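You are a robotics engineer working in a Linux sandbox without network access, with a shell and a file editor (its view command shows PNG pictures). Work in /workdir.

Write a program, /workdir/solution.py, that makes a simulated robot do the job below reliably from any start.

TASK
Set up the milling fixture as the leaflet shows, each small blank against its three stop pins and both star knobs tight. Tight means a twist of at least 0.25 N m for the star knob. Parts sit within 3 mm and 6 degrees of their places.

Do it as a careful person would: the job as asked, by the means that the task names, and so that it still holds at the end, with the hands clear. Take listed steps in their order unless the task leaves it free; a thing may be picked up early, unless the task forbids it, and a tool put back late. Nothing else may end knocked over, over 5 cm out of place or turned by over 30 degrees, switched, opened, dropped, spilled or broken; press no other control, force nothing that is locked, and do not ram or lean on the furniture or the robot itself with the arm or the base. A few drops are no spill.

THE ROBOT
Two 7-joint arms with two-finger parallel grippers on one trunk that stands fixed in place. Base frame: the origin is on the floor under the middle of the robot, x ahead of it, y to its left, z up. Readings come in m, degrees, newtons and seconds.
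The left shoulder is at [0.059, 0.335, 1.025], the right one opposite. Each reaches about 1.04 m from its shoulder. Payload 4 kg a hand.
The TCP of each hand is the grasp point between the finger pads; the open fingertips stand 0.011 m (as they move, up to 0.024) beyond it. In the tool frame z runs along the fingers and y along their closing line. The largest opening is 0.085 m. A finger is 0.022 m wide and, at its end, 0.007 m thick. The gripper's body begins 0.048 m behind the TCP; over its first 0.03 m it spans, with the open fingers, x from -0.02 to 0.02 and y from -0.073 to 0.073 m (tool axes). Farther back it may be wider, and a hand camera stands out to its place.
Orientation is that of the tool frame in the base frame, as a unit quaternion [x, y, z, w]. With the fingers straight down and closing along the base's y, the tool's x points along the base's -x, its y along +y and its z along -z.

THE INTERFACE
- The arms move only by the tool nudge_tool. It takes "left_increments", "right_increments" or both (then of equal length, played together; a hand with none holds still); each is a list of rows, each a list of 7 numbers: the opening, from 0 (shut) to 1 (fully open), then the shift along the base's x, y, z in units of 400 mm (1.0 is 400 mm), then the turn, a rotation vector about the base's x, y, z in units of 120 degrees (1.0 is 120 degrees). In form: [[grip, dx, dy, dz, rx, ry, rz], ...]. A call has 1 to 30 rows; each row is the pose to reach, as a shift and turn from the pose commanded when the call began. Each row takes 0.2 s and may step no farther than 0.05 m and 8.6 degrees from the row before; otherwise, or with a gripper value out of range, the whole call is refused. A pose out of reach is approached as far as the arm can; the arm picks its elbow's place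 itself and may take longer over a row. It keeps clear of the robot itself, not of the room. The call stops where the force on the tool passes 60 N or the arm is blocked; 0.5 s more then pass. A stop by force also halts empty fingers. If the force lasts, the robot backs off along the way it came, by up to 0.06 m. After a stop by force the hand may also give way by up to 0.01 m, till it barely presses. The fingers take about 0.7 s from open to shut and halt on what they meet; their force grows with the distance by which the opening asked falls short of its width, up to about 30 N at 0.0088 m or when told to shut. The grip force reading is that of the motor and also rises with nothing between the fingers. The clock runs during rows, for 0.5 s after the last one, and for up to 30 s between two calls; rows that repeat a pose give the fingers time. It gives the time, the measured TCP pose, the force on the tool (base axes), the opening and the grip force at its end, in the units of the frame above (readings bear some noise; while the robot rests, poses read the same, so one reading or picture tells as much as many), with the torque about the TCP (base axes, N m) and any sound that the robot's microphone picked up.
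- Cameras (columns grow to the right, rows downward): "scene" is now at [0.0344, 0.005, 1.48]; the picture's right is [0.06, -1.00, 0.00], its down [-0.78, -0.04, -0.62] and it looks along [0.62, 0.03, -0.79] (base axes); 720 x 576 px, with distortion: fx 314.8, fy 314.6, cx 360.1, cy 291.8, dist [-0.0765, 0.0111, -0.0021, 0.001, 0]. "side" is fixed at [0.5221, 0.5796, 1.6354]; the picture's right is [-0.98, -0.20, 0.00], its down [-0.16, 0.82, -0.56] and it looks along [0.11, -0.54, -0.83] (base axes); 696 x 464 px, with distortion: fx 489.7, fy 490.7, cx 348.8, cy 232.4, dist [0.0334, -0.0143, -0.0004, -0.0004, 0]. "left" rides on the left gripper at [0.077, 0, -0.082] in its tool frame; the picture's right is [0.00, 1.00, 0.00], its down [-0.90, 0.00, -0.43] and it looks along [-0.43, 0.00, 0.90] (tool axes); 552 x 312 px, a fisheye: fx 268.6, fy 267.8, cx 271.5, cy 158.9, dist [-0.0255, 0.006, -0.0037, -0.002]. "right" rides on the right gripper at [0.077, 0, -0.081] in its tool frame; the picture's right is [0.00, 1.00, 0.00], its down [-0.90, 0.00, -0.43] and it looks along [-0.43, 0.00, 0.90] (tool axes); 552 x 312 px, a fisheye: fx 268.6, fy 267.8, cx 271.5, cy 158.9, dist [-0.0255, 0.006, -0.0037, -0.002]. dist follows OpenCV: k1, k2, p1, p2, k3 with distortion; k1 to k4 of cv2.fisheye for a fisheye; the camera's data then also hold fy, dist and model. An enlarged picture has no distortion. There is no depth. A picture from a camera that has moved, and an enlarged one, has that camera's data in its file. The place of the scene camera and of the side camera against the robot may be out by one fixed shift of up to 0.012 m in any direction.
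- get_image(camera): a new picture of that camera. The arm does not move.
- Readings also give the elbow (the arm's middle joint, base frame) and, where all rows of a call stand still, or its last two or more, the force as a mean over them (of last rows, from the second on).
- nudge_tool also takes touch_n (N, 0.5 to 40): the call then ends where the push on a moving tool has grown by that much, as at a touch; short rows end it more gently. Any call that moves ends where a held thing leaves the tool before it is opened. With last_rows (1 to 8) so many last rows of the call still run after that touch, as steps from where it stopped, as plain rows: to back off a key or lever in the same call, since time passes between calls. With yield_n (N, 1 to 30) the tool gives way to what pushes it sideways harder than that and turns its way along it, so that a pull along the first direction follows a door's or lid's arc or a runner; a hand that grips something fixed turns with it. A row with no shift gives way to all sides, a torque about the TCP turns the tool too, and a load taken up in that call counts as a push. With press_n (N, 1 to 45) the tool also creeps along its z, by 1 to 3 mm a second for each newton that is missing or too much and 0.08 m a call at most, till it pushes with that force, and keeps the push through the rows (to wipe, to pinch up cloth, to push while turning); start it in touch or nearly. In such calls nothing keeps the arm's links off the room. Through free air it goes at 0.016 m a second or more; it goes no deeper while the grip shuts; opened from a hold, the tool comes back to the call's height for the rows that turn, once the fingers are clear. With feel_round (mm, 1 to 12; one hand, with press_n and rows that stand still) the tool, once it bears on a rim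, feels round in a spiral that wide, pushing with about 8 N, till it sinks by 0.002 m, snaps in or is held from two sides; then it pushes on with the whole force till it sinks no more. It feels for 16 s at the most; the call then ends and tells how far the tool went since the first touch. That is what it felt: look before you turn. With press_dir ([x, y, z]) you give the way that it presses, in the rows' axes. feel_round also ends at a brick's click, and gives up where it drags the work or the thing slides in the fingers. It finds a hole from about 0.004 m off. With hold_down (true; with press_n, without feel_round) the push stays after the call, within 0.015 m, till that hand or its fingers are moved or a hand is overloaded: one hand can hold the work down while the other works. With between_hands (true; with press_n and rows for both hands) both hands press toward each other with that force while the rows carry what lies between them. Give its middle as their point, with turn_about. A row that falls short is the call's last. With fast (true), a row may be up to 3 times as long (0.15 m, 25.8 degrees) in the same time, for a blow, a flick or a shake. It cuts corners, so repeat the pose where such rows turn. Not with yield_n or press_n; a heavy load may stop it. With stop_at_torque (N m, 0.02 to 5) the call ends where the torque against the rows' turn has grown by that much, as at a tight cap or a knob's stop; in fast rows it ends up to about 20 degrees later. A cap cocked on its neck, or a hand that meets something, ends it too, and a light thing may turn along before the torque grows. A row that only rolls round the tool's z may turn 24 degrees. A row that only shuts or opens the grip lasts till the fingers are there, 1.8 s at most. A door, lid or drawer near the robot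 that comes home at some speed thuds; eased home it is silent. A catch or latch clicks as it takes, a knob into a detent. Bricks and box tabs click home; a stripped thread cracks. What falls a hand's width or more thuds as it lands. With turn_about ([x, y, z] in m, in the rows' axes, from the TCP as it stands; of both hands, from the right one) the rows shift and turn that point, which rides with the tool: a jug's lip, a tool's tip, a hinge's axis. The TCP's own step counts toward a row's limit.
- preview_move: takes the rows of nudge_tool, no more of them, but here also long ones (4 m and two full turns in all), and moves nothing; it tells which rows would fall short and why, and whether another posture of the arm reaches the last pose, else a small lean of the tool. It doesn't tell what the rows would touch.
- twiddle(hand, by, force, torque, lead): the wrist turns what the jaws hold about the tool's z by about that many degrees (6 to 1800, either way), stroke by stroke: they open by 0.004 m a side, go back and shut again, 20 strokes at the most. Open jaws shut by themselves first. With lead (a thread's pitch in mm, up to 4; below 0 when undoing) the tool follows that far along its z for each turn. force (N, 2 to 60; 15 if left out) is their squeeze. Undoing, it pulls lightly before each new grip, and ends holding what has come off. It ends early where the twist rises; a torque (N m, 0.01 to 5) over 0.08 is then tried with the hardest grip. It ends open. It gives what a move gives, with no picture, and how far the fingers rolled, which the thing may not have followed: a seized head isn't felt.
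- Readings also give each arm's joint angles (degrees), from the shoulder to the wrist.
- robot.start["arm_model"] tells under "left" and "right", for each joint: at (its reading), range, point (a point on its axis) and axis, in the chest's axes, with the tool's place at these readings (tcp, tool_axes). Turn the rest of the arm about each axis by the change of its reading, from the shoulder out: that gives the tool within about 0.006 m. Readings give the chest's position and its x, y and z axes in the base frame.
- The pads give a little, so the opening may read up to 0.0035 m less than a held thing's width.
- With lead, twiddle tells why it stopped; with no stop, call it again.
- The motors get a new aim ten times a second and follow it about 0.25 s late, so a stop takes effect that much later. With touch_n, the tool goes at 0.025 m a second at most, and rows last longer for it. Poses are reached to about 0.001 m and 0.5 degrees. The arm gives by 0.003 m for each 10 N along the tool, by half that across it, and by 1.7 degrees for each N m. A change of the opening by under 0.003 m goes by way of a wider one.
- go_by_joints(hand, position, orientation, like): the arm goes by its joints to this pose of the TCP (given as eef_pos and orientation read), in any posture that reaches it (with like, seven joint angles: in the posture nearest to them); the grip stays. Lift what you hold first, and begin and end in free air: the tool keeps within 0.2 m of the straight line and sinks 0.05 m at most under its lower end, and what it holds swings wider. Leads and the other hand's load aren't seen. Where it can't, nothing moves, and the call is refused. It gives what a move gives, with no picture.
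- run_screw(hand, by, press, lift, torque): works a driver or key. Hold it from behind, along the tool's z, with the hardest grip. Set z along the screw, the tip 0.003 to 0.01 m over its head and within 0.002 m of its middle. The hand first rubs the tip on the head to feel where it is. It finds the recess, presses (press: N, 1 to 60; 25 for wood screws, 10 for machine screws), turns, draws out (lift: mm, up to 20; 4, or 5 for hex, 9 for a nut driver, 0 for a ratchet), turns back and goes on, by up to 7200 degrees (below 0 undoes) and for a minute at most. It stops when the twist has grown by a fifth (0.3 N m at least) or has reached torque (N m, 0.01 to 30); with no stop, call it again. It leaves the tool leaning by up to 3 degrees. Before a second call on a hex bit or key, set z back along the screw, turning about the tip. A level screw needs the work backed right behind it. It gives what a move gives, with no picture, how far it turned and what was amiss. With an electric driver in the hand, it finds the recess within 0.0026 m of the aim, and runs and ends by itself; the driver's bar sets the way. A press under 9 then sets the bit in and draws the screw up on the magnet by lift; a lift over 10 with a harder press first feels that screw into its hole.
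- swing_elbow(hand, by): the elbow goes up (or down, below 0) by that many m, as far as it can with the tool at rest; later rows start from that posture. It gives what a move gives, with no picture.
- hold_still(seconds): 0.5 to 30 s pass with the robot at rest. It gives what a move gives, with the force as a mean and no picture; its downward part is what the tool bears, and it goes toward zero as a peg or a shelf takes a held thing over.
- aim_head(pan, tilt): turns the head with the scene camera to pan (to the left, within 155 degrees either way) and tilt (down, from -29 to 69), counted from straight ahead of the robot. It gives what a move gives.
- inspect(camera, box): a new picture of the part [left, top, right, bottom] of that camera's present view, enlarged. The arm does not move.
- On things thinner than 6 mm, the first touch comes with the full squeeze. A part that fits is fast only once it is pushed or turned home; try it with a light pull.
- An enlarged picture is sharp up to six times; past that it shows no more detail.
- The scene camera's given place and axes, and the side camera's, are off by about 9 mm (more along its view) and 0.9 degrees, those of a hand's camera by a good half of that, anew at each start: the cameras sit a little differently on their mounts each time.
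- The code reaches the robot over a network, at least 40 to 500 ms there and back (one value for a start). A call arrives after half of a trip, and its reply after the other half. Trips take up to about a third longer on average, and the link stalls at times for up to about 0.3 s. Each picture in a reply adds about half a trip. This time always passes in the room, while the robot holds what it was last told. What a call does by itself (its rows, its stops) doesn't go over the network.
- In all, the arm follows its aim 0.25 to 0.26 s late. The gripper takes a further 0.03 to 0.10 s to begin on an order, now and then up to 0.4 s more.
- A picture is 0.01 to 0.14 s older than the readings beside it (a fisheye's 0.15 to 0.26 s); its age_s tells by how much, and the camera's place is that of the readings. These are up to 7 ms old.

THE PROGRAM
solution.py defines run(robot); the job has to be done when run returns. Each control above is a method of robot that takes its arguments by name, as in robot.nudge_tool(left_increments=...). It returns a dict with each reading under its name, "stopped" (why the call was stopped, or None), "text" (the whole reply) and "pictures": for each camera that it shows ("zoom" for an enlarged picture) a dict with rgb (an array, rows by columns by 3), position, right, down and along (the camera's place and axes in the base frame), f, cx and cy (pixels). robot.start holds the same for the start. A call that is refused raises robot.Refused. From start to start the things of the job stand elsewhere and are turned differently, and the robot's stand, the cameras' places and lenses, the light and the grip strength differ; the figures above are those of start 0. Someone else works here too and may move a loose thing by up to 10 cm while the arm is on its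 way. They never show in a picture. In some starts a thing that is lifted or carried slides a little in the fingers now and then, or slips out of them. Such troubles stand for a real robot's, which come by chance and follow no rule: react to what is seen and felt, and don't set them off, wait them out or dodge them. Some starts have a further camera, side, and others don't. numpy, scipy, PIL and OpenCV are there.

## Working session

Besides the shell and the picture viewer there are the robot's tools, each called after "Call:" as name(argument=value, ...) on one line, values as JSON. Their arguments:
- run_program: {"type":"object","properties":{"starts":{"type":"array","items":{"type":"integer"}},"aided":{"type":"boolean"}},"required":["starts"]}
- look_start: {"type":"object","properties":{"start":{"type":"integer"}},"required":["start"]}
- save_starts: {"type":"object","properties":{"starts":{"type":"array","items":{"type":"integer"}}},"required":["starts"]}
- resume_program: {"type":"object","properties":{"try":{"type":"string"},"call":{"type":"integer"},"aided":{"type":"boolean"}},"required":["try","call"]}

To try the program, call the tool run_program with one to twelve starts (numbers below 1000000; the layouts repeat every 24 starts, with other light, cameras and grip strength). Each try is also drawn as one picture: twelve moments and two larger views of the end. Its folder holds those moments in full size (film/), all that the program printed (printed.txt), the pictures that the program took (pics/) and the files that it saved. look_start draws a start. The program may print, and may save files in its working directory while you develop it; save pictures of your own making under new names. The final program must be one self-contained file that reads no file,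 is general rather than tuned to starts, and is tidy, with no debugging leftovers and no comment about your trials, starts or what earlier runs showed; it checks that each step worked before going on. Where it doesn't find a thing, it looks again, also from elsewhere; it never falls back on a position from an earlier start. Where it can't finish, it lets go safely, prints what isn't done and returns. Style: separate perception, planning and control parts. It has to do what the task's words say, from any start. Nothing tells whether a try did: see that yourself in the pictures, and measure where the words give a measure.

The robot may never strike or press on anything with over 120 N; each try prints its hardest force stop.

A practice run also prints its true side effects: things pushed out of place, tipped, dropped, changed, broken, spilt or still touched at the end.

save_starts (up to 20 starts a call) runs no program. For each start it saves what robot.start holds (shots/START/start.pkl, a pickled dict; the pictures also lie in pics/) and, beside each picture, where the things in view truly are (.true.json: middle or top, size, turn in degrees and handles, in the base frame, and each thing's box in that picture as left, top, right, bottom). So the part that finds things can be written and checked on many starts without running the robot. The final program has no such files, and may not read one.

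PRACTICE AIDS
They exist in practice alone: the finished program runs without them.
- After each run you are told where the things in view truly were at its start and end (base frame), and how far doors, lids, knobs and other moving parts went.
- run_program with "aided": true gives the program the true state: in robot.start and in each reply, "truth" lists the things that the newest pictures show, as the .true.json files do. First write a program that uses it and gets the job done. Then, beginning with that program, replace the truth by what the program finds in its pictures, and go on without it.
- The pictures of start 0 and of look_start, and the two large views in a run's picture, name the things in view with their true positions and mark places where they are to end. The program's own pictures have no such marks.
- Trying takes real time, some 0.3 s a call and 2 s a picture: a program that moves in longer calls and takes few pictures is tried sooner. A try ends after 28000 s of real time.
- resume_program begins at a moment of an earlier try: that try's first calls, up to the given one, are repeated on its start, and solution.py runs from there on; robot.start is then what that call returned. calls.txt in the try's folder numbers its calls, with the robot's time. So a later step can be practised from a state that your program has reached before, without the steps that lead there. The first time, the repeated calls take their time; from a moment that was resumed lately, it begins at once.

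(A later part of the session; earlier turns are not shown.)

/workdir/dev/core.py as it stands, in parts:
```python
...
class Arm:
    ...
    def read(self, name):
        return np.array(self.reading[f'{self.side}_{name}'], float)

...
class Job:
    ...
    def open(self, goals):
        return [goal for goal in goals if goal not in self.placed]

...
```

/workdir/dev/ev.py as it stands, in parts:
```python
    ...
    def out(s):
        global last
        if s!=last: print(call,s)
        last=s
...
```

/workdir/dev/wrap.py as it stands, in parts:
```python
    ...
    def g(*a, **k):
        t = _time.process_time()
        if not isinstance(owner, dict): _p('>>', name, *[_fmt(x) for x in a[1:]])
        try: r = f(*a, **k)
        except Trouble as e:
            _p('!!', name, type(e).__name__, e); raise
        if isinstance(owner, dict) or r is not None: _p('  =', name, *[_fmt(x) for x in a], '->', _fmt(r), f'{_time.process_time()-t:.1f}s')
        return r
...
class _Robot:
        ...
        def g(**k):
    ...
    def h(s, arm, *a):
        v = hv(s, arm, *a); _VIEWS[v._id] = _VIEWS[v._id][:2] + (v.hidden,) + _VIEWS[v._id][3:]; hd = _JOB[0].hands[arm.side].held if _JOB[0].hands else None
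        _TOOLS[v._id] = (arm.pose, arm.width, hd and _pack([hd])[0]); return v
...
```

```bash
cd /workdir/dev; cat p.sh; ./p.sh 028_start59 312 332 230; echo ......; ./p.sh 028_start59 372 388 230 | grep -v survey; echo .....; ./p.sh 028_start59 432 452 230| grep -v survey
```

```text
#!/bin/sh
awk -v a=$2 -v b=$3 '/^[0-9]+ t/{c=$1} c>=a&&c<=b' /workdir/runs/$1/trace.txt | grep -v '^>> [lpbt]\|^!! [ra]\|settled\|search_peg\|snapshot' | sed "s/{'touch_n': \([0-9.]*\)}/tn\1/; s/{'press_n': \([0-9.]*\)[^}]*}/pr\1/; s/ t[0-9.]* \([lr]\) / \1/; s/  */ /g; s/rest button/B/g; s/stop pin/P/g" | cut -c1-${4:-210}; echo
312 r n18 g33 d[-192.5 -484.9 141.2] <499.0 -448.2 1001.7 h-15.1 t15.0> F [-0.2 -0.2 0.1] T [0.02, 0.0, -0.03] w32.9/0 q [-39, 14, -30, 102, 11, 50, -10] 
313 rgo_by_joints n1 g0 d[0 0 0] <499.6 -450.1 1000.0 h-15.1 t15.0> F [-0.4 0.4 0.5] T [-0.01, -0.06, 0.02] w32.9/0 q [-17, 12, -1, 103, 0, 49, 0] 
 survey (view56, view57) rack<639.8 -214.8 740.0 h117.1 t0.0> rack<585.1 290.5 740.0 h98.7 t0.0> star knob<556.2 -47.6 740.0 h-26.8 t0.0> star knob<575.4 143.3 740.0 h-16.6 t0.0> washer tray<542.2 44.7 740.0 h89.2 t0.0> thick wash
 = locate view58 thick washer<756.4 39.8 810.5 h0.1 t0.0> 3.00 -> (<756.7 39.6 810.5 h0.1 t0.0>, 0.70) 0.0s
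 = locate view58 thick washer<692.4 39.7 810.5 h0.1 t0.0> 3.00 -> (<692.2 40.0 810.5 h0.1 t0.0>, 0.85) 0.0s
>> do_step [2]
>> advance [2]
>> fit Transfer('right', star knob<556.2 -47.6 740.0 h-26.8 t0.0>, <-3.9 -3.0 38.6 h54.0 t22.0>, 36, <756.4 39.8 815.5 h-23.9 t0.0>, 0.00, 16) star knob<756.4 39.8 815.5 h0.1 t0.0>
>> screw_on Transfer('right', star knob<556.2 -47.6 740.0 h-26.8 t0.0>, <-3.9 -3.0 38.6 h54.0 t22.0>, 36, <756.4 39.8 815.5 h-23.9 t0.0>, 0.00, 16) star knob<756.4 39.8 815.5 h0.1 t0.0>
>> grip Transfer('right', star knob<556.2 -47.6 740.0 h-26.8 t0.0>, <-3.9 -3.0 38.6 h54.0 t22.0>, 36, <756.4 39.8 815.5 h-23.9 t0.0>, 0.00, 16) [52]
317 r n16 g52 d[ 51.8 401.6 -175.4] <551.6 -48.5 825.1 h27.2 t22.0> F [ 0.3 0.3 -0.5] T [0.0, 0.0, 0.0] w52.1/0 q [26, 37, -6, 104, 17, 17, -18] 
 = locate view59 star knob<556.2 -47.6 740.0 h-26.8 t0.0> 7.00 -> (<555.4 -48.1 740.0 h-28.0 t0.0>, 0.86) 0.1s
319 r n11 g52 d[ -0.8 -0.4 -46.1] tn5.0 <550.3 -49.0 777.6 h26.3 t21.9> F [-0.8 -0.1 -0.1] T [0.01, 0.02, 0.0] w52.1/0 
320 r n2 g52 d[0.3 0.1 0.8] <550.9 -48.7 778.7 h25.8 t21.9> F [-0.2 0.3 0.3] T [0.0, -0.01, -0.01] w52.1/0 
321 r n3 g0 d[0. 0. 0.] <550.9 -48.7 778.8 h25.8 t21.9> F [-0.1 0.1 0. ] T [0.0, -0.01, -0.02] w35.6/29 
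322 r n3 g0 d[0. 0. 8.] <550.7 -49.8 786.4 h25.8 t21.9> F [-0.1 1.1 -0.2] T [0.02, -0.02, 0.0] w35.6/29 
323 r n14 g0 d[201. 87.6 86.8] <753.1 38.7 874.2 h30.1 t22.1> F [-0. 0.1 -0.2] T [0.0, -0.01, -0.03] w35.6/30 q [23, 60, -12, 43, 12, 54, -2] 
324 r n4 g0 d[-0.2 0. -9.1] tn4.0 <751.9 39.1 868.2 h30.1 t22.1> F [-0.2 -0.4 0.2] T [-0.02, 0.0, 0.01] w35.6/29 STOP touch 
325 r n8 g0 d[ 0. 0. -13.9] tn5.0 <751.7 39.0 868.1 h30.2 t22.0> F [-0.5 -0.7 0.8] T [-0.03, 0.0, 0.01] w35.6/30 STOP touch 
 = lower 815.48 -> 13.81 0.0s
!! screw_on Trouble the star knob does not bear squarely on its stud
!! fit Trouble the star knob does not bear squarely on its stud
326 r n3 g0 d[0. 0. 8.] <752.3 39.1 875.9 h30.2 t22.1> F [-0.1 0.3 0.4] T [-0.04, -0.01, -0.02] w35.6/30 
327 r n14 g0 d[-200.9 -87.7 -77.8] <550.0 -48.6 799.8 h25.9 t21.8> F [ 0.2 -0.1 -0.5] T [0.0, 0.03, 0.02] w35.6/30 q [29, 40, -2, 105, 15, 13, -19] 
328 r n4 g0 d[ 0.1 -0. -9.2] tn4.0 <550.9 -48.7 789.2 h25.9 t21.8> F [-0.4 -1.1 -0.9] T [0.03, 0.01, -0.02] w35.6/30 
329 r n7 g0 d[ 0. 0. -10.4] tn4.0 <551.3 -47.6 784.9 h25.9 t21.8> F [0.2 0.6 1.3] T [-0.01, 0.04, -0.02] w35.6/30 STOP touch 
330 r n5 g0 d[ 0. 0. -6.1] tn6.0 <551.1 -48.2 785.0 h25.9 t21.8> F [ 0.2 -1.2 0.5] T [-0.01, 0.02, -0.01] w35.6/29 STOP touch 
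 = lower 739.98 (4.00, 6.00) -> 6.20 0.0s
331 r n3 g43 d[0. 0. 0.] <551.4 -49.2 785.1 h25.9 t21.8> F [ 0.1 0.3 -0.1] T [0.02, 0.02, -0.02] w42.5/0 
332 r n6 g43 d[ 0. 0. 46.] <552.0 -48.5 831.3 h25.9 t21.8> F [ 0.3 -0.1 0.2] T [0.02, -0.03, 0.01] w42.5/0 

......
372 r n5 g43 d[ 0. 0. 26.] <798.0 -334.2 803.1 h0.3 t20.1> F [-0.1 -0. -0.4] T [-0.01, 0.01, 0.03] w42.8/0 
 = rescue star knob<559.5 -46.4 760.0 h29.6 t0.0> [2] -> True 4.0s
373 r n14 g43 d[-297.6 -115. 196.5] <500.1 -450.3 999.8 h-14.9 t15.2> F [-0.6 -0.1 0.2] T [0.03, 0.01, 0.0] w42.8/0 q [-18, 12, -4, 103, 1, 49, 0] 
 = locate view77 star knob<756.4 39.8 815.5 h0.1 t0.0> 3.00 -> (<759.1 50.2 815.5 h5.5 t0.0>, 0.07) 0.0s
 = locate view77 star knob<756.4 39.8 815.5 h0.1 t0.0> 10.00 -> (<743.6 37.7 815.5 h-17.7 t0.0>, 0.11) 0.2s
 = locate view77 star knob<756.4 39.8 815.5 h0.1 t0.0> 20.00 -> (<737.5 44.5 815.5 h-38.7 t0.0>, 0.38) 0.2s
 = locate view77 star knob<692.4 39.7 815.5 h0.1 t0.0> 3.00 -> (<688.1 38.9 815.5 h-0.0 t0.0>, 0.19) 0.0s
 = locate view77 star knob<692.4 39.7 815.5 h0.1 t0.0> 10.00 -> (<681.0 44.2 815.5 h-46.6 t0.0>, 0.17) 0.2s
 = locate view77 star knob<692.4 39.7 815.5 h0.1 t0.0> 20.00 -> (<680.0 45.2 815.5 h-38.0 t0.0>, 0.17) 0.2s
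>> advance [2]
>> fit Transfer('right', star knob<800.8 -336.1 740.0 h15.2 t0.0>, <-4.0 2.8 38.6 h-18.0 t22.0>, 36, <756.4 39.8 815.5 h48.1 t0.0>, 0.00, 16) star knob<756.4 39.8 815.5 h0.1 t0.0>
>> screw_on Transfer('right', star knob<800.8 -336.1 740.0 h15.2 t0.0>, <-4.0 2.8 38.6 h-18.0 t22.0>, 36, <756.4 39.8 815.5 h48.1 t0.0>, 0.00, 16) star knob<756.4 39.8 815.5 h0.1 t0.0>
>> grip Transfer('right', star knob<800.8 -336.1 740.0 h15.2 t0.0>, <-4.0 2.8 38.6 h-18.0 t22.0>, 36, <756.4 39.8 815.5 h48.1 t0.0>, 0.00, 16) [54]
377 r n14 g52 d[ 296.2 115.6 -175.4] <796.2 -334.0 822.8 h-2.9 t22.0> F [0.5 0.1 0. ] T [0.02, 0.02, 0.0] w51.7/0 q [-1, 55, -3, 63, 6, 38, -7] 
 = locate view78 star knob<800.8 -336.1 740.0 h15.2 t0.0> 7.00 -> (<799.5 -336.3 740.0 h14.7 t0.0>, 0.94) 0.1s
379 r n11 g52 d[ -1.3 -0.3 -45.7] tn5.0 <795.2 -334.9 778.7 h-3.0 t22.0> F [0.5 1.1 0.8] T [0.0, 0.02, 0.03] w51.7/0 
380 r n3 g0 d[0. 0. 0.] <795.2 -335.1 779.1 h-3.0 t22.0> F [-0.2 0.1 0. ] T [0.02, 0.06, 0.02] w35.6/30 
381 r n3 g0 d[0. 0. 8.] <795.3 -335.2 787.1 h-3.0 t22.0> F [ 0.2 -0.5 -0.8] T [0.01, 0.02, 0.01] w35.6/30 
382 r n18 g0 d[-43.1 373.6 87.4] <751.0 39.4 873.7 h30.1 t22.1> F [ 0. 0. -0.6] T [-0.02, 0.0, 0.04] w35.6/29 q [24, 60, -11, 44, 11, 53, -2] 
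383 r n3 g0 d[ 0.1 -0.1 -8.9] tn4.0 <751.0 39.2 870.5 h30.1 t22.1> F [0.2 0. 0.4] T [-0.01, 0.03, -0.02] w35.6/30 STOP touch 
384 r n9 g0 d[ 0. 0. -15.9] tn5.0 <750.9 39.3 870.5 h30.1 t22.1> F [ 0.1 0.2 -0.5] T [-0.02, 0.0, 0.0] w35.6/30 STOP touch 
 = lower 815.48 -> 15.90 0.0s
!! screw_on Trouble the star knob does not bear squarely on its stud
!! fit Trouble the star knob does not bear squarely on its stud
385 r n3 g0 d[0. 0. 8.] <750.2 40.0 878.4 h30.1 t22.1> F [0.1 0.5 0. ] T [-0.02, -0.02, 0.0] w35.6/30 
386 r n16 g0 d[ 44.4 -374.5 -79.9] <795.5 -334.2 798.1 h-3.3 t22.1> F [ 0.1 -0.1 -0.7] T [0.01, 0.02, -0.03] w35.6/30 q [-1, 57, -2, 65, 6, 35, -7] 
387 r n3 g0 d[-0. -0.1 -8.9] tn4.0 <795.8 -335.0 788.8 h-3.3 t22.1> F [ 0.2 0.3 -0.9] T [-0.02, 0.01, 0.01] w35.6/30 
388 r n2 g0 d[-0.5 -0.1 0.6] <795.1 -335.1 790.2 h-3.3 t22.1> F [-0.4 -0.1 0. ] T [0.02, 0.03, 0.04] w35.6/30 

.....
432 r n4 g0 d[ 0. 0. -2.8] tn5.0 <797.4 -335.3 778.8 h0.0 t19.8> F [ 0.1 -0. -0.2] T [0.03, -0.05, 0.0] w35.9/30 
 = lower 759.98 -> 0.60 0.0s
433 r n3 g43 d[0. 0. 0.] <797.4 -335.3 779.0 h0.0 t19.9> F [0. 0.1 0. ] T [0.03, -0.01, -0.01] w42.4/0 
434 r n5 g43 d[ 0. 0. 26.] <797.7 -335.5 804.0 h0.0 t19.9> F [-0.2 -0.2 0.4] T [0.0, -0.01, 0.0] w42.4/0 
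 = rescue star knob<806.3 -336.2 760.0 h24.0 t0.0> [2] -> True 2.9s
435 r n15 g43 d[-297.2 -114.7 195.6] <498.9 -449.7 1001.0 h-14.7 t15.0> F [-0.6 0.2 0.3] T [0.0, 0.01, 0.0] w42.4/0 q [-24, 13, -11, 102, 3, 49, -2] 
 = locate view96 star knob<756.4 39.8 815.5 h0.1 t0.0> 3.00 -> (<752.0 34.9 815.5 h-64.3 t0.0>, 0.01) 0.0s
 = locate view96 star knob<756.4 39.8 815.5 h0.1 t0.0> 10.00 -> (<743.0 38.7 815.5 h19.4 t0.0>, 0.10) 0.2s
 = locate view96 star knob<756.4 39.8 815.5 h0.1 t0.0> 20.00 -> (<737.5 44.4 815.5 h-38.9 t0.0>, 0.35) 0.1s
 = locate view96 star knob<692.4 39.7 815.5 h0.1 t0.0> 3.00 -> (<687.8 39.0 815.5 h0.2 t0.0>, 0.22) 0.0s
 = locate view96 star knob<692.4 39.7 815.5 h0.1 t0.0> 10.00 -> (<680.9 44.5 815.5 h-43.9 t0.0>, 0.17) 0.2s
 = locate view96 star knob<692.4 39.7 815.5 h0.1 t0.0> 20.00 -> (<680.8 44.8 815.5 h-40.8 t0.0>, 0.17) 0.2s
>> advance [2]
>> fit Transfer('right', star knob<799.7 -336.1 740.0 h21.8 t0.0>, <-4.0 2.8 38.6 h-18.0 t22.0>, 36, <756.4 39.8 815.5 h48.1 t0.0>, 0.00, 16) star knob<756.4 39.8 815.5 h0.1 t0.0>
>> screw_on Transfer('right', star knob<799.7 -336.1 740.0 h21.8 t0.0>, <-4.0 2.8 38.6 h-18.0 t22.0>, 36, <756.4 39.8 815.5 h48.1 t0.0>, 0.00, 16) star knob<756.4 39.8 815.5 h0.1 t0.0>
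>> grip Transfer('right', star knob<799.7 -336.1 740.0 h21.8 t0.0>, <-4.0 2.8 38.6 h-18.0 t22.0>, 36, <756.4 39.8 815.5 h48.1 t0.0>, 0.00, 16) [54]
439 r n14 g52 d[ 295.1 115. -175.6] <793.7 -333.6 823.9 h3.7 t21.9> F [ 0.3 0.2 -0.1] T [-0.01, 0.0, -0.01] w52.4/0 q [-7, 56, -13, 64, 14, 39, -3] 
 = locate view97 star knob<799.7 -336.1 740.0 h21.8 t0.0> 7.00 -> (<798.5 -336.7 740.0 h19.3 t0.0>, 0.88) 0.1s
441 r n11 g52 d[ -1. -0.6 -45.9] tn5.0 <792.9 -335.2 778.7 h1.4 t21.9> F [ 0.7 0.8 -0.2] T [0.0, 0.01, 0.0] w52.4/0 
442 r n2 g52 d[ 0.7 -0.1 -0.1] <794.1 -336.2 778.8 h1.4 t21.9> F [ 0.4 0.1 -0.1] T [0.04, 0.01, 0.01] w52.4/0 
443 r n2 g52 d[-0.3 0.7 -0.2] <793.9 -335.0 778.5 h1.4 t21.9> F [ 0.1 -1.2 0.3] T [0.0, 0.0, 0.02] w52.4/0 
444 r n3 g0 d[0. 0. 0.] <793.9 -335.1 778.7 h1.4 t21.9> F [-0.1 0.2 -0.1] T [0.0, -0.02, 0.0] w35.6/30 
445 r n3 g0 d[0. 0. 8.] <793.7 -335.3 786.3 h1.4 t21.9> F [-1.3 -0.1 -0.3] T [0.01, -0.04, 0.05] w35.6/29 
446 r n18 g0 d[-42.2 373.7 87.3] <752.3 38.9 873.5 h29.9 t22.2> F [ 0.1 -0.1 -0.4] T [0.02, -0.01, -0.05] w35.6/29 q [22, 60, -16, 44, 17, 54, -5] 
447 r n3 g0 d[-0.1 -0. -9. ] tn4.0 <751.1 37.9 864.2 h29.9 t22.2> F [-0.2 -0.4 0.2] T [0.02, -0.02, -0.03] w35.6/30 
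448 r n2 g0 d[0.5 0.6 0.4] <751.9 39.3 863.8 h29.9 t22.2> F [-0.6 0.9 -0.6] T [0.02, 0.03, -0.04] w35.6/29 
449 r n2 g0 d[-0.2 -0.5 0.7] <752.1 38.4 866.2 h30.2 t22.2> F [-0.8 0. -1.5] T [0.01, 0.0, -0.01] w35.6/30 
450 r n2 g0 d[-0.3 0.2 -1.2] <752.4 38.7 865.1 h30.4 t21.6> F [ 0.5 0. -0.5] T [0.01, 0.0, 0.01] w35.6/29 
451 r n7 g0 d[ 0. 0. -10.9] tn5.0 <751.8 38.4 861.3 h30.2 t21.6> F [0.4 0.1 0.2] T [0.02, 0.02, -0.01] w35.6/31 STOP touch 
 = lower 815.48 -> 7.08 0.0s
>> screw_down <756.4 39.8 815.5 h0.1 t0.0>
452 r n7 g0 d[ 0.4 3.3 -0.3] {'stop_at_torque': 0.35, 'press_n': 3.0, 'press_dir': [0, 0, -1]} <751.8 41.6 861.0 h-5.7 t21.7> F [-1.9 -0.7 3.3] T [-0.04, 0.18, 0.01] w35.6/29 
```

```bash
cd /workdir/dev; ./p.sh 028_start59 121 131 200 | grep -v survey; python3 ev.py 028_start54 028_start56 028_start58 2>&1 | cut -c1-160 | grep -v feel; cat > fin.py <<'E'
"""fin.py RUN...: last knob twists and last truth of non-peg things"""
import re,sys
for r in sys.argv[1:]:
    L=open(f'/workdir/runs/{r}/trace.txt').read().split('\n'); out=[]
    for i,l in enumerate(L):
        if l.startswith('>> screw_down'):
            j=i+1; T=[]; Z=[]
            while not L[j].startswith(('>>','!!','  =','  survey','##')) :
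                m=re.search(r'<\S+ \S+ (\S+) .*T \[\S+ \S+ (\S+)\] w(\S+)',L[j])
                if m and ' g0 ' in L[j] and 'go_by' not in L[j]: T.append(m[2]); Z.append(float(m[1])); w=m[3]
                j+=1
            out.append(f'n{len(T)} dz{Z[0]-Z[-1]:.1f} w{w} T '+' '.join(T[-4:]))
    print(r,' | '.join(out))
E
python3 fin.py 028_start{24,49,50,51,52,53,54,55,56,57,58,59}
```

```text
121 r n3 g0 d[0. 0. 0.] <651.4 -205.7 795.5 h12.5 t29.2> F [-0.2 0. -0.3] T [-0.02, 0.02, 0.0] w12.1/30 
122 r n5 g0 d[ 0. 0. 19.5] <651.9 -204.9 815.7 h12.5 t29.2> F [-0.5 -1.1 0.9] T [0.03, 0.03, 0.0] w11.4/30 
 truth P [0.66, -0.203, 0.779] yaw -66.0 tilt 2 
123 r n17 g0 d[123.8 284. 11.3] <776.7 80.0 825.7 h45.0 t29.3> F [ 0.3 0.1 -1. ] T [0.02, 0.01, 0.01] w11.4/30 q [20, 67, -20, 42, 12, 43, 14] 
 truth P [0.783, 0.086, 0.789] yaw -34.0 tilt 2 
124 r n3 g0 d[-0.2 -0.2 -9. ] tn4.0 <776.1 79.1 816.7 h44.9 t28.9> F [ 0.5 -0.1 0.3] T [-0.02, -0.01, 0.02] w11.4/30 
 truth P [0.782, 0.085, 0.78] yaw -34.0 tilt 3 
125 r n2 g0 d[-0.6 -0.3 0. ] <775.6 78.8 817.4 h44.9 t29.0> F [ 1.4 0.2 -0.8] T [-0.01, -0.06, -0.02] w11.4/30 
>> insert 764.68
126 r n9 g0 d[ 0. 0. -15.5] tn5.0 <775.2 78.5 809.8 h44.9 t28.9> F [ 1.1 -0.5 0.1] T [0.0, -0.05, 0.0] w11.4/30 STOP touch 
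 truth P [0.781, 0.085, 0.773] yaw -34.0 tilt 2 
127 r n6 g0 d[ 0. 0. -7.9] tn7.0 <775.3 78.3 809.8 h44.9 t28.9> F [ 0.4 -0.8 0.8] T [0.01, -0.03, 0.0] w11.4/29 STOP touch 
 = lower 764.68 (5.00, 7.00) -> 7.85 0.0s
128 r n2 g0 d[0. 0. 0.] pr9.0 <771.9 73.6 807.3 h46.3 t30.1> F [-0.4 -0.6 7.4] T [0.05, -0.11, -0.03] w11.4/30 ['the right tool went since the first touch: [-0.0037, -0.0048, -0.0025]']
 truth P [0.78, 0.082, 0.774] yaw -30.0 tilt 9 
129 r n5 g0 d[ 0. 0. -5.5] tn10.0 <772.3 74.8 806.6 h46.4 t30.4> F [ 0.5 1.1 14. ] T [0.09, -0.05, 0.01] w11.4/30 
 truth P [0.78, 0.083, 0.773] yaw -30.0 tilt 7 
130 r n4 g0 d[ 0. 0. -4.9] tn12.0 <774.2 76.3 806.0 h46.3 t30.7> F [-0.5 1.3 17. ] T [0.15, -0.11, 0.0] w11.4/30 
 truth P [0.781, 0.083, 0.773] yaw -31.0 tilt 2 
 = lower 764.68 (10.00, 12.00) -> 4.30 0.0s
131 r n3 g18 d[0. 0. 0.] <774.2 76.4 806.1 h46.3 t30.7> F [0.1 0.2 0.5] T [-0.02, 0.01, -0.02] w18.9/0 
 truth P [0.781, 0.084, 0.773] yaw -31.0 tilt 0 

===== 028_start54
40 Trouble a rest button slipped out of the fingers
52 v20 [2]
75 Trouble a rest button slipped out of the fingers
87 v32 [2]
231 Trouble a small blank slipped out of the fingers
===== 028_start56
41 Trouble a rest button slipped out of the fingers
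53 v20 [2]
76 Trouble a rest button slipped out of the fingers
88 v32 [2]
96 v36 [2]
96    rescu l gh-0.0 gt60.0 w16 <722 93 770 h-14 t0> c6.20
198 Trouble a stop pin slipped out of the fingers
209 v56 [2]
===== 028_start58
42 Trouble a rest button slipped out of the fingers
54 v20 [2]
54    rescu l gh180.0 gt20.0 w16 <601 247 761 h169 t0> c1.01
028_start24 n57 dz4.8 w35.7/44 T 0.34 0.43 0.0 0.49 | n60 dz5.6 w36.3/44 T 0.08 0.47 0.58 0.71
028_start49 n57 dz6.2 w35.4/36 T 0.41 0.51 0.09 0.47 | n58 dz4.6 w36.3/37 T 0.4 0.04 0.47 0.38
028_start50 n57 dz7.4 w35.5/40 T -0.02 0.41 0.36 0.53 | n55 dz6.1 w35.7/40 T 0.3 0.38 0.43 0.48
028_start51 n56 dz5.4 w36.2/39 T -0.04 0.41 0.52 0.47 | n60 dz6.0 w36.0/40 T 0.13 0.49 0.65 0.64
028_start52 n60 dz5.1 w35.9/42 T 0.29 0.49 0.47 0.72 | n55 dz6.5 w36.9/42 T 0.01 0.5 0.35 0.65
028_start53 n65 dz5.6 w36.5/35 T 0.35 0.38 0.31 0.65 | n58 dz6.1 w37.2/34 T 0.45 0.47 0.09 0.42
028_start54 n59 dz5.7 w36.6/32 T 0.32 0.41 0.48 0.48 | n64 dz6.3 w36.9/31 T 0.14 0.29 0.58 0.51
028_start55 n59 dz6.1 w36.7/31 T 0.37 0.37 0.49 0.47 | n55 dz6.0 w36.8/32 T 0.34 0.27 0.56 0.51
028_start56 n70 dz4.9 w35.9/18 T 0.13 0.02 0.0 0.36 | n70 dz5.7 w36.0/19 T 0.26 0.35 0.18 0.32
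028_start57 n58 dz5.4 w35.5/35 T 0.46 0.04 0.4 0.57 | n69 dz5.4 w37.2/36 T 0.01 0.51 0.49 0.31
028_start58 n60 dz5.8 w36.3/41 T 0.34 0.51 0.33 0.65 | n56 dz6.3 w36.7/41 T -0.18 0.58 0.56 0.37
028_start59 n59 dz5.5 w36.0/30 T 0.03 0.44 0.45 0.46 | n60 dz5.5 w37.1/30 T 0.38 0.56 0.04 0.33
```

View /workdir/runs/028_start54/film.png

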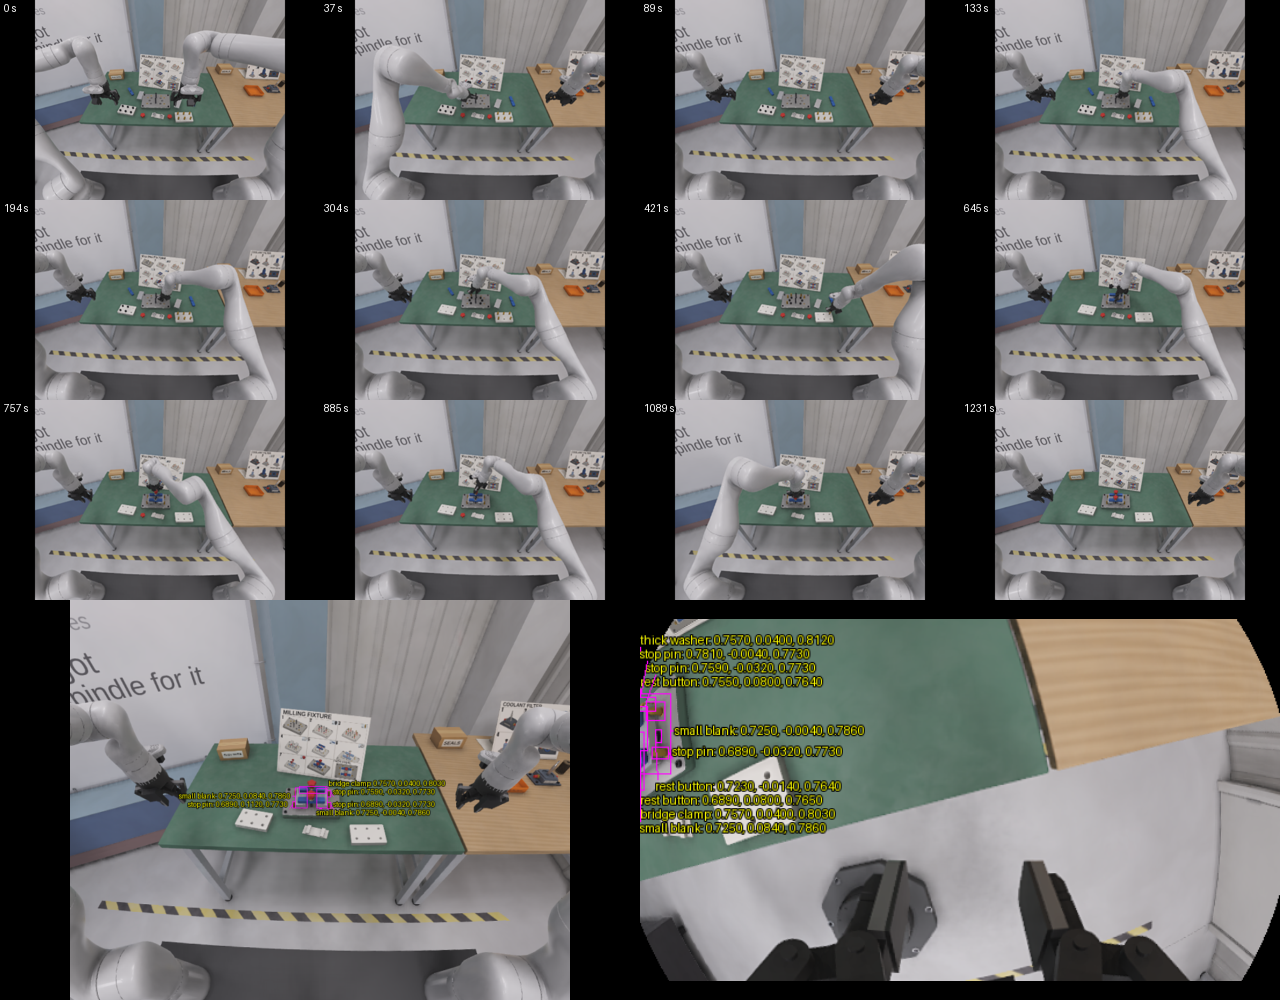

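```bash
cd /workdir/dev; grep -n "screw_down" ../runs/028_start56/trace.txt; python3 - <<'E'
import re
L=open('/workdir/runs/028_start56/trace.txt').read().split('\n')
for i,l in enumerate(L):
    if l.startswith('>> screw_down'):
        j=i+1; out=[]
        while not L[j].startswith(('>>','!!','  =','  survey','##')):
            m=re.search(r'^(\d+) .* n(\d+) g(\d+) .*<\S+ \S+ (\S+) h(\S+) .*F \[(.*?)\] T \[\S+ \S+ (\S+)\] w(\S+) *(STOP)?',L[j])
            if m and m[3]=='0': out.append(f'{m[1]} n{m[2]} z{m[4]} h{m[5]} F[{" ".join(m[6].split())}] T{m[7]} w{m[8]} {m[9] or ""}')
            elif 'truth' in L[j]: out.append(L[j].strip()[:100])
            j+=1
        print('\n'.join(out[-26:])); print()
E
```

```text
746:>> screw_down <756.9 39.6 815.5 h0.1 t0.0>
893:>> screw_down <692.9 39.5 815.5 h0.1 t0.0>
480 n2 z854.8 h66.5 F[-0.1 -0. 0.3] T0.06 w36.1/20 
481 n11 z854.4 h-5.6 F[-2.3 -0.7 -0.2] T-0.02 w36.1/19 
484 n2 z854.7 h66.3 F[-0.3 0. -0.] T0.03 w36.1/20 
485 n11 z854.7 h-5.9 F[-3.4 -1.3 0.3] T-0.04 w36.1/20 
488 n2 z856.8 h66.0 F[-0.5 -0.1 0.1] T0.01 w35.8/20 
489 n11 z856.6 h-5.6 F[-3.8 -0.7 2.7] T0.01 w35.8/20 
492 n2 z855.0 h66.4 F[0.4 0.1 0.3] T-0.01 w36.1/20 
493 n11 z854.6 h4.8 F[0.2 1.5 -0.6] T-0.23 w36.4/20 STOP
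494 n4 z854.6 h-1.2 F[0.8 -0. -0.1] T0.24 w36.4/20 
497 n2 z855.7 h71.2 F[2.1 0.5 0.9] T0.04 w35.5/20 
498 n4 z855.5 h64.7 F[3.3 1.6 0.4] T0.21 w36.2/20 
499 n4 z855.4 h58.7 F[3. 0.8 1.3] T0.37 w36.2/20 
truth stop pin [0.759, 0.113, 0.773] yaw -44.0 tilt 4
500 n4 z855.3 h53.0 F[3.5 1.1 0.6] T0.31 w36.2/20 
501 n4 z855.1 h46.8 F[3. 0.1 0.4] T0.3 w36.7/19 
502 n4 z854.9 h40.5 F[3.4 -0.1 0.2] T0.25 w37.2/20 
503 n4 z854.8 h34.2 F[3. -0.8 0.5] T0.1 w37.2/20 
504 n4 z854.8 h27.7 F[2.3 -2.1 0.7] T0.04 w37.1/20 
505 n4 z854.9 h21.3 F[0.3 -3.2 1.1] T0.29 w36.3/20 
506 n4 z854.9 h14.7 F[1.6 -2.2 0.2] T0.21 w36.3/20 
507 n4 z855.0 h8.4 F[2.8 -2.3 0.1] T0.21 w36.3/20 
508 n4 z854.9 h2.2 F[1.3 -2.7 -0.] T0.26 w36.5/20 
509 n4 z854.9 h-4.2 F[0.2 -2.5 0.4] T0.13 w36.5/20 
512 n2 z856.3 h67.9 F[2.3 0.7 0.7] T0.02 w37.0/20 
513 n4 z856.3 h60.9 F[1.9 0.7 2.] T0.0 w36.0/17 
514 n4 z856.3 h54.4 F[4.2 1.3 1.1] T0.36 w35.9/18 

614 n11 z856.9 h-65.8 F[-1.4 2.8 0.6] T-0.02 w35.7/20 
617 n2 z856.2 h6.1 F[-0.1 -0.1 0.] T-0.01 w36.2/20 
618 n11 z855.8 h-66.3 F[2. 0.9 0.2] T-0.01 w36.2/20 
621 n2 z855.1 h5.9 F[-0.7 1.6 0.6] T0.04 w36.1/20 
622 n11 z854.9 h-66.3 F[4.3 0.1 0.1] T0.07 w36.1/20 
625 n2 z855.9 h5.8 F[-0.5 1.5 0.3] T0.04 w35.6/20 
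626 n11 z855.8 h-59.0 F[1.4 2.8 -0.6] T-0.18 w35.6/20 STOP
627 n4 z855.9 h-65.3 F[-0.2 1.9 0.2] T0.28 w35.6/19 
630 n2 z856.3 h7.1 F[-0.4 0.5 0.2] T0.04 w36.2/20 
631 n4 z856.0 h0.6 F[2.8 -0.3 -0.2] T0.26 w36.7/20 
632 n4 z856.3 h-5.5 F[5.4 -1.5 0.1] T0.27 w36.7/20 
633 n4 z856.3 h-11.9 F[4.6 -1.9 -0.3] T0.17 w36.7/20 
634 n4 z856.2 h-18.3 F[2.5 -1.8 0.3] T0.27 w36.4/20 
635 n4 z856.2 h-24.8 F[-1.7 -1.6 1.9] T0.12 w36.4/20 
636 n4 z856.1 h-31.2 F[-1.7 -2.3 0.9] T0.21 w36.0/20 
637 n4 z855.9 h-37.4 F[-2.6 -2.4 0.8] T0.29 w36.5/20 
638 n4 z856.0 h-43.5 F[-2.5 -2.7 0.5] T0.21 w37.5/20 
639 n4 z855.5 h-49.8 F[-2.2 -1.9 1.3] T0.17 w37.5/20 
640 n4 z855.6 h-56.2 F[-2.1 -2.5 0.8] T0.13 w37.5/20 
641 n4 z855.8 h-62.7 F[-2.1 -1.7 1.1] T-0.02 w36.5/20 
644 n2 z856.5 h9.2 F[0.2 -0.2 0.5] T0.02 w36.8/19 
645 n4 z856.4 h2.6 F[-0.6 1.4 0.1] T0.09 w36.5/18 
646 n4 z856.5 h-3.6 F[2.6 1.6 0.1] T0.26 w37.0/19 
647 n4 z856.3 h-10.0 F[4.2 -0.4 -0.2] T0.35 w37.0/19 
648 n4 z856.3 h-16.7 F[5. -1.4 0.1] T0.18 w37.0/20 
649 n4 z856.2 h-23.3 F[0.7 -1.3 1.3] T0.32 w36.0/19 
```

```bash
cd /workdir; sed -n 1,330p src/b_perception.py
```

```text
# ======================================================================================================
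# Perception: pictures in, poses out
# ======================================================================================================

# Weights on log R, G, B that are high on a colour and low round it. Grey things reflect whatever is
# near, so their edges count in either sense.
COLOUR_CUES = {'black': (-0.33, -0.34, -0.33), 'brass': (0.5, 0.0, -1.0), 'yellow': (0.5, 0.5, -1.0),
               'blue': (-0.6, -0.4, 1.0), 'red': (1.0, -1.0, 0.0), 'white': (1.0, -0.7, 0.3),
               'bright': (0.66, 0.67, 0.67)}
# log(R/G) and log(B/G) of each colour, less those of the green bench top.
CHROMA = {'bench': (0.0, 0.0), 'grey': (0.3, 0.2), 'red': (1.3, 0.25), 'blue': (-0.2, 0.65),
          'brass': (0.5, -0.55)}
# The same for telling a whole part from all that may lie round it.
MASK_CUES = {'black': (0.7, -2.0, 0.3), 'brass': (0.7, 0.3, -1.0), 'red': (0.8, -0.2, -0.6), 'blue': (-1.0, 0.0, 1.0)}
FAINTEST_EDGE = 0.04


class View:
    """An enlarged, undistorted picture with the corrected pose of its camera."""

    def __init__(self, picture, mount):
        self.log_rgb = np.log(picture['rgb'].astype(np.float32) + 10)
        self.reported = np.eye(4)
        axes = np.c_[picture['right'], picture['down'], picture['along']]
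        self.reported[:3, :3] = Rotation.from_matrix(axes).as_matrix()
        self.reported[:3, 3] = np.array(picture['position']) * 1000
        self.pose = self.reported @ mount
        self.focal = picture['f']
        self.centre = np.array([picture['cx'], picture['cy']])
        self.hidden = np.zeros(self.log_rgb.shape[:2], np.uint8)

    def project(self, points, pose=None):
        pose = self.pose if pose is None else pose
        local = (points - pose[:3, 3]) @ pose[:3, :3]
        return local[..., :2] / np.maximum(local[..., 2:], 1.0) * self.focal + self.centre

    def pixels_per_mm(self, point):
        return self.focal / max((point - origin(self.pose)) @ self.pose[:3, 2], 1.0)

    def hiding(self, solids, margin):
        """This view with the silhouettes of convex solids, each given by its points, left out."""
        view = copy.copy(self)
        view.hidden = self.hidden.copy()
        for points in solids:
            corners = cv2.convexHull(np.round(self.project(points)).astype(np.int32))
            cv2.fillConvexPoly(view.hidden, corners, 1)
            cv2.polylines(view.hidden, [corners], True, 1, 2 * margin + 1)
        return view

    def shows(self, pixels):
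        height, width = self.hidden.shape
        column, row = np.round(pixels[..., 0]).astype(int), np.round(pixels[..., 1]).astype(int)
        inside = (column >= 2) & (column < width - 2) & (row >= 2) & (row < height - 2)
        return inside & (self.hidden[row.clip(0, height - 1), column.clip(0, width - 1)] == 0)

    def colours_at(self, points):
        return sample(self.log_rgb, self.project(points))


def sample(image, pixels):
    where = [pixels[..., 1], pixels[..., 0]]
    return np.stack([map_coordinates(image[..., k], where, order=1, mode='nearest') for k in range(3)], -1)


def contrast(inside, outside, colour):
    """How much of an edge of that colour lies between two log colours."""
    if colour in COLOUR_CUES:
        return (inside - outside) @ np.float32(COLOUR_CUES[colour])
    step = inside - outside
    return np.abs(step.mean(-1)) + np.abs(step[..., 0] + step[..., 2] - 2 * step[..., 1]) / 2


def find_edges(view, pixels, normals, reach, colour):
    """For each pixel, the offset along its normal to the best edge within reach, and its strength."""
    steps = np.arange(-np.ceil(reach) - 1.25, np.ceil(reach) + 1.3, 0.25)
    smooth = cv2.GaussianBlur(view.log_rgb, (0, 0), 0.7)
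    profile = sample(smooth, pixels[:, None] + steps[:, None] * normals[:, None])
    strength = contrast(profile[:, :-10], profile[:, 10:], colour)
    offsets = steps[5:-5]
    best = np.argmax(strength * (1 - 0.3 * (offsets / offsets[-1]) ** 2), axis=1)
    return offsets[best], strength[np.arange(len(best)), best]


def silhouette(view, pose, hull, count, longest=np.inf):
    """Points round the silhouette of a convex hull (in its own frame) and their normals in the picture."""
    pixels = view.project(apply(pose, hull))
    first = cv2.convexHull(pixels.astype(np.float32), returnPoints=False)[:, 0]
    second = np.roll(first, -1)
    sides = pixels[second] - pixels[first]
    lengths = np.linalg.norm(sides, axis=1) + 1e-9
    used = lengths * (np.linalg.norm(hull[second, :2] - hull[first, :2], axis=1) < longest)
    ends = np.cumsum(used)
    along = (np.arange(count) + 0.5) / count * ends[-1]
    side = np.searchsorted(ends, along)
    share = ((ends[side] - along) / lengths[side])[:, None]
    normals = sides[side, ::-1] * [1, -1] / lengths[side, None]
    return hull[first[side]] * share + hull[second[side]] * (1 - share), normals


def outline(view, kind, pose):
    """The edges by which a thing shows: its silhouette and the rim of its bore."""
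    points, normals = silhouette(view, pose, kind.hull, 120 if kind.length > 50 else 72,
                                 longest=4.0 if kind is KNOB else np.inf)
    if kind.bore:
        rim, outward = silhouette(view, pose, circle(kind.bore, kind.height), 36)
        points, normals = np.r_[points, rim], np.r_[normals, -outward]
    return points, normals


def nudged(pose, values):
    """The pose of a level thing, shifted along x, y and z and turned about the upright."""
    return shift(*values[:3]) @ turn_about(origin(pose), (0, 0, values[3])) @ pose


def search_outline(view, kind, poses, step):
    """The one of these nearby poses at which the outline lies best on edges."""
    points, normals = outline(view, kind, poses[len(poses) // 2])
    spread = max(1.0, 0.6 * step * view.pixels_per_mm(origin(poses[0])))
    smooth = cv2.GaussianBlur(view.log_rgb, (0, 0), 0.6 * spread)
    pixels = view.project(np.stack([apply(pose, points) for pose in poses]))
    strength = contrast(sample(smooth, pixels - spread * normals), sample(smooth, pixels + spread * normals),
                        kind.colour)
    return poses[np.argmax((np.sqrt(strength.clip(0, 0.6)) * view.shows(pixels)).sum(axis=1))]


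def edge_support(view, kind, pose):
    """The share of the visible outline that lies on an edge in the picture."""
    points, normals = outline(view, kind, pose)
    pixels = view.project(apply(pose, points))
    visible = view.shows(pixels)
    near = max(1.2, 0.55 * view.pixels_per_mm(origin(pose)))
    offsets, strength = find_edges(view, pixels, normals, 2.5 * near, kind.colour)
    good = visible & (np.abs(offsets) <= near) & (strength > FAINTEST_EDGE)
    return good.sum() / max(visible.sum(), 0.3 * len(points))


def fit_outline(view, kind, start):
    """Moves a pose until the outline lies on the picture's edges. Only a blank on the plate may rise or sink."""
    values = np.zeros(4)
    free = np.array([True, True, kind is BLANK_ON_PLATE, kind.period > 0])
    scale = view.pixels_per_mm(origin(start))
    for reach in (max(3.0, 1.6 * scale), max(2.0, 1.0 * scale), max(2.0, 0.6 * scale)):
        points, normals = outline(view, kind, nudged(start, values))
        pixels = view.project(apply(nudged(start, values), points))
        offsets, strength = find_edges(view, pixels, normals, reach, kind.colour)
        edges = pixels + offsets[:, None] * normals
        weight = view.shows(pixels) * (strength > FAINTEST_EDGE)

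        def misfit(trial):
            gaps = view.project(apply(nudged(start, free * trial), points)) - edges
            return np.r_[(gaps * normals).sum(axis=1) * weight, 0.02 * trial]

        values = free * least_squares(misfit, values, loss='cauchy', f_scale=reach / 4, max_nfev=12).x
    return nudged(start, values)


def locate(view, thing, reach):
    """Finds a standing thing within reach of where it is expected: its pose and its edge support."""
    kind = thing.kind
    step, swing = max(1.0, reach / 10), 36.0 if kind is KNOB else 6.0
    offsets = np.arange(-np.ceil(reach / step), np.ceil(reach / step) + 1) * step
    turns = np.linspace(-swing, swing, 2 * int(swing * kind.length / 250) + 3) if kind.period else [0.0]
    headings = [nudged(thing.pose, (0, 0, 0, angle)) for angle in turns]
    poses = [shift(x, y) @ pose for pose in headings for x in offsets for y in offsets]
    pose = fit_outline(view, kind, search_outline(view, kind, poses, step))
    return pose, edge_support(view, kind, pose)


# ---- The plate's rings, which also calibrate the cameras ----------------------------------------------

class Plan:
    """Views redrawn as seen from straight above, true to scale at one height."""

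    def __init__(self, views, low, high, z, pitch):
        self.low, self.z, self.pitch = np.asarray(low, float), z, pitch
        x, y = np.meshgrid(np.arange(low[0], high[0], pitch), np.arange(low[1], high[1], pitch))
        self.points = np.stack([x, y, np.full_like(x, z)], axis=-1)
        self.log_rgb = np.zeros(self.points.shape, np.float32)
        self.seen = np.zeros(x.shape, bool)
        for view in views:
            pixels = view.project(self.points).astype(np.float32)
            shown = view.shows(pixels)
            blur = max(0.6, 0.4 * pitch * view.pixels_per_mm(self.points.mean(axis=(0, 1))))
            colours = cv2.remap(cv2.GaussianBlur(view.log_rgb, (0, 0), blur), pixels, None, cv2.INTER_LINEAR)
            if (shown & self.seen).any():
                colours += np.median((self.log_rgb - colours)[shown & self.seen], axis=0)
            self.log_rgb[shown & ~self.seen] = colours[shown & ~self.seen]
            self.seen |= shown

    def place(self, cell):
        return self.low + np.asarray(cell) * self.pitch

    def blobs(self, mask, thinnest):
        """The points of each connected patch of the mask, without its parts that are thinner than given."""
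        mask = cv2.morphologyEx(np.uint8(mask), cv2.MORPH_OPEN, np.ones((int(thinnest / self.pitch),) * 2))
        count, labels = cv2.connectedComponents(mask)
        return [self.points[labels == label] for label in range(1, count)]

    def covered_by(self, thing, margin=0.0):
        flat = self.points.copy()
        flat[..., 2] = -1000
        return distance_to(thing, flat) < margin


def find_plate(view, low, high, z):
    """The plate's rough pose, from the pattern of its six yellow rings; None if they don't show."""
    plan = Plan([view], low, high, z, 1.5)
    yellow = plan.log_rgb @ np.float32(COLOUR_CUES['yellow'])
    spots = (cv2.GaussianBlur(yellow, (0, 0), 4.8) - cv2.GaussianBlur(yellow, (0, 0), 10)) * plan.seen
    rows, columns = np.nonzero((spots == cv2.dilate(spots, np.ones((13, 13)))) & (spots > 0.03))
    strongest = np.argsort(-spots[rows, columns])[:70]
    found = plan.place(np.c_[columns, rows][strongest]) @ [1, 1j]
    pattern = np.array(PIN_HOLES) @ [1, 1j]
    best, least = None, 20.0
    for (a, b), (p, q) in itertools.product([(2, 5), (1, 4), (0, 5)], itertools.permutations(found, 2)):
        factor = (q - p) / (pattern[b] - pattern[a])
        if abs(abs(factor) - 1) < 0.15:
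            gaps = np.abs((p + factor * (pattern - pattern[a]))[:, None] - found)
            misses = gaps.min(axis=1).clip(0, 8)
            if misses.sum() < least:
                best, least = (pattern[misses < 8], found[gaps.argmin(axis=1)][misses < 8]), misses.sum()
    if best is None:
        return None
    factor, middle = np.polyfit(*best, 1)
    # A pattern that looks too large lies nearer to the camera than was assumed.
    camera = origin(view.pose)
    place = camera + ([middle.real, middle.imag, z] - camera) / abs(factor)
    return shift(*place) @ turn(z=np.angle(factor, deg=True))


def plate_area(plate, size=110):
    return plate[:2, 3] - size, plate[:2, 3] + size, plate[2, 3]


@dataclass
class Sighting:
    """The rings that one picture shows."""
    camera: str
    view: View
    rings: np.ndarray           # their places on the plate
    pixels: np.ndarray

    def gaps(self, plate, mount):
        return self.view.project(apply(plate, self.rings), self.view.reported @ mount) - self.pixels


def sight_rings(camera, view, rough):
    """Finds the rings of a plate whose pose is roughly known; None if too few show."""
    plate = find_plate(view, *plate_area(rough, 140))
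    rings, pixels = [], []
    for index, ring in enumerate(RINGS if plate is not None else []):
        radius, colour = (8.35, 'yellow') if index < len(PIN_HOLES) else (9.4, 'black')
        flat = Kind('ring', 2 * radius, 2 * radius, 0, radius, colour, period=0, hull=circle(radius, 0, 40))
        pose, support = locate(view, Thing(flat, plate @ shift(*ring)), 4.0)
        if support > 0.7 and view.shows(view.project(apply(pose, flat.hull))).mean() > 0.8:
            rings.append(ring)
            pixels.append(view.project(origin(pose)))
    return Sighting(camera, view, np.array(rings), np.array(pixels)) if len(rings) >= 5 else None


def small_motion(values):
    return shift(*values[:3]) @ turn(*values[3:6])


def calibrate_hands(sightings, plate):
    """The plate's exact pose and each hand camera's error of mount; None if the sightings don't agree."""
    cameras = sorted({sighting.camera for sighting in sightings})

    def unpack(values):
        mounts = {camera: small_motion(values[4 + 6 * k:]) for k, camera in enumerate(cameras)}
        return shift(*values[:3]) @ plate @ turn(z=values[3]), mounts

    def misfit(values):
        pose, mounts = unpack(values)
        gaps = [sighting.gaps(pose, mounts[sighting.camera]) for sighting in sightings]
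        # The noise of a pose reading moves all rings of a picture together, so their mean counts less.
        gaps = [(gap - 0.8 * gap.mean(axis=0)).ravel() for gap in gaps]
        return np.concatenate(gaps + [values[4:] * np.tile([0.02] * 3 + [0.2] * 3, len(cameras))])

    fit = least_squares(misfit, np.zeros(4 + 6 * len(cameras)), loss='soft_l1', f_scale=0.3)
    return unpack(fit.x) if np.median(np.abs(fit.fun)) < 0.8 else None


def calibrate_fixed_camera(sighting, plate):
    """The error of mount of a camera, from its sighting of a plate whose pose is known."""
    def misfit(values):
        return np.r_[sighting.gaps(plate, small_motion(values)).ravel() / 0.3, values[:3] / 12, values[3:] / 0.9]

    return small_motion(least_squares(misfit, np.zeros(6), loss='soft_l1', f_scale=2.0).x)


def registered(view, plate):
    """The view with its last bit of error taken out, by the studs and corner screws that it shows."""
    offsets = []
    for mark in fixture_things(plate):
        if mark.kind in (STUD, SCREW) and view.shows(view.project(apply(mark.pose, mark.kind.hull))).mean() > 0.8:
            pose, support = locate(view, mark, 2.0)
            if support > 0.85:
                offsets.append(origin(mark.pose) - origin(pose))
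    view = copy.copy(view)
    view.pose = shift(*np.median(offsets or np.zeros((1, 3)), axis=0)) @ view.pose
    return view


# ---- The survey of the bench ---------------------------------------------------------------------------

class ColourPlan(Plan):
    """A plan whose cells are sorted by colour, with the bench top as the reference."""

    def __init__(self, views, low, high, z, pitch=2.0):
        super().__init__(views, low, high, z, pitch)
        chroma = self.log_rgb[..., [0, 2]] - self.log_rgb[..., [1]]
        greenest = self.seen & (chroma.sum(-1) <= np.percentile(chroma.sum(-1)[self.seen], 40))
        chroma -= np.median(chroma[greenest], axis=0)
        self.light = self.log_rgb.mean(-1) - np.median(self.log_rgb[greenest].mean(-1))
        nearest = np.argmin([np.linalg.norm(chroma - value, axis=-1) for value in CHROMA.values()], axis=0)
        self.masks = {name: (nearest == k) & self.seen for k, name in enumerate(CHROMA)}
        self.masks['black'] = (self.light < -0.45) & self.masks['grey']
        self.masks['white'] = (self.light > 0.15) & self.masks['grey']
        self.masks['grey'] &= ~self.masks['black']


def match_rectangles(plan, mask, kind, count):
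    """Rough poses of the places where the mask is most like the top of this kind of thing."""
    size = int(np.hypot(kind.length, kind.width) / 2 / plan.pitch) + 5
    x, y = np.meshgrid(*[np.arange(-size, size + 1) * plan.pitch] * 2)
    cells = np.stack([x, y, np.full_like(x, -1000)], axis=-1)
    angles = np.arange(0, 180, 6) if kind.period == 180 else [0]
    scores = []
    for angle in angles:
```

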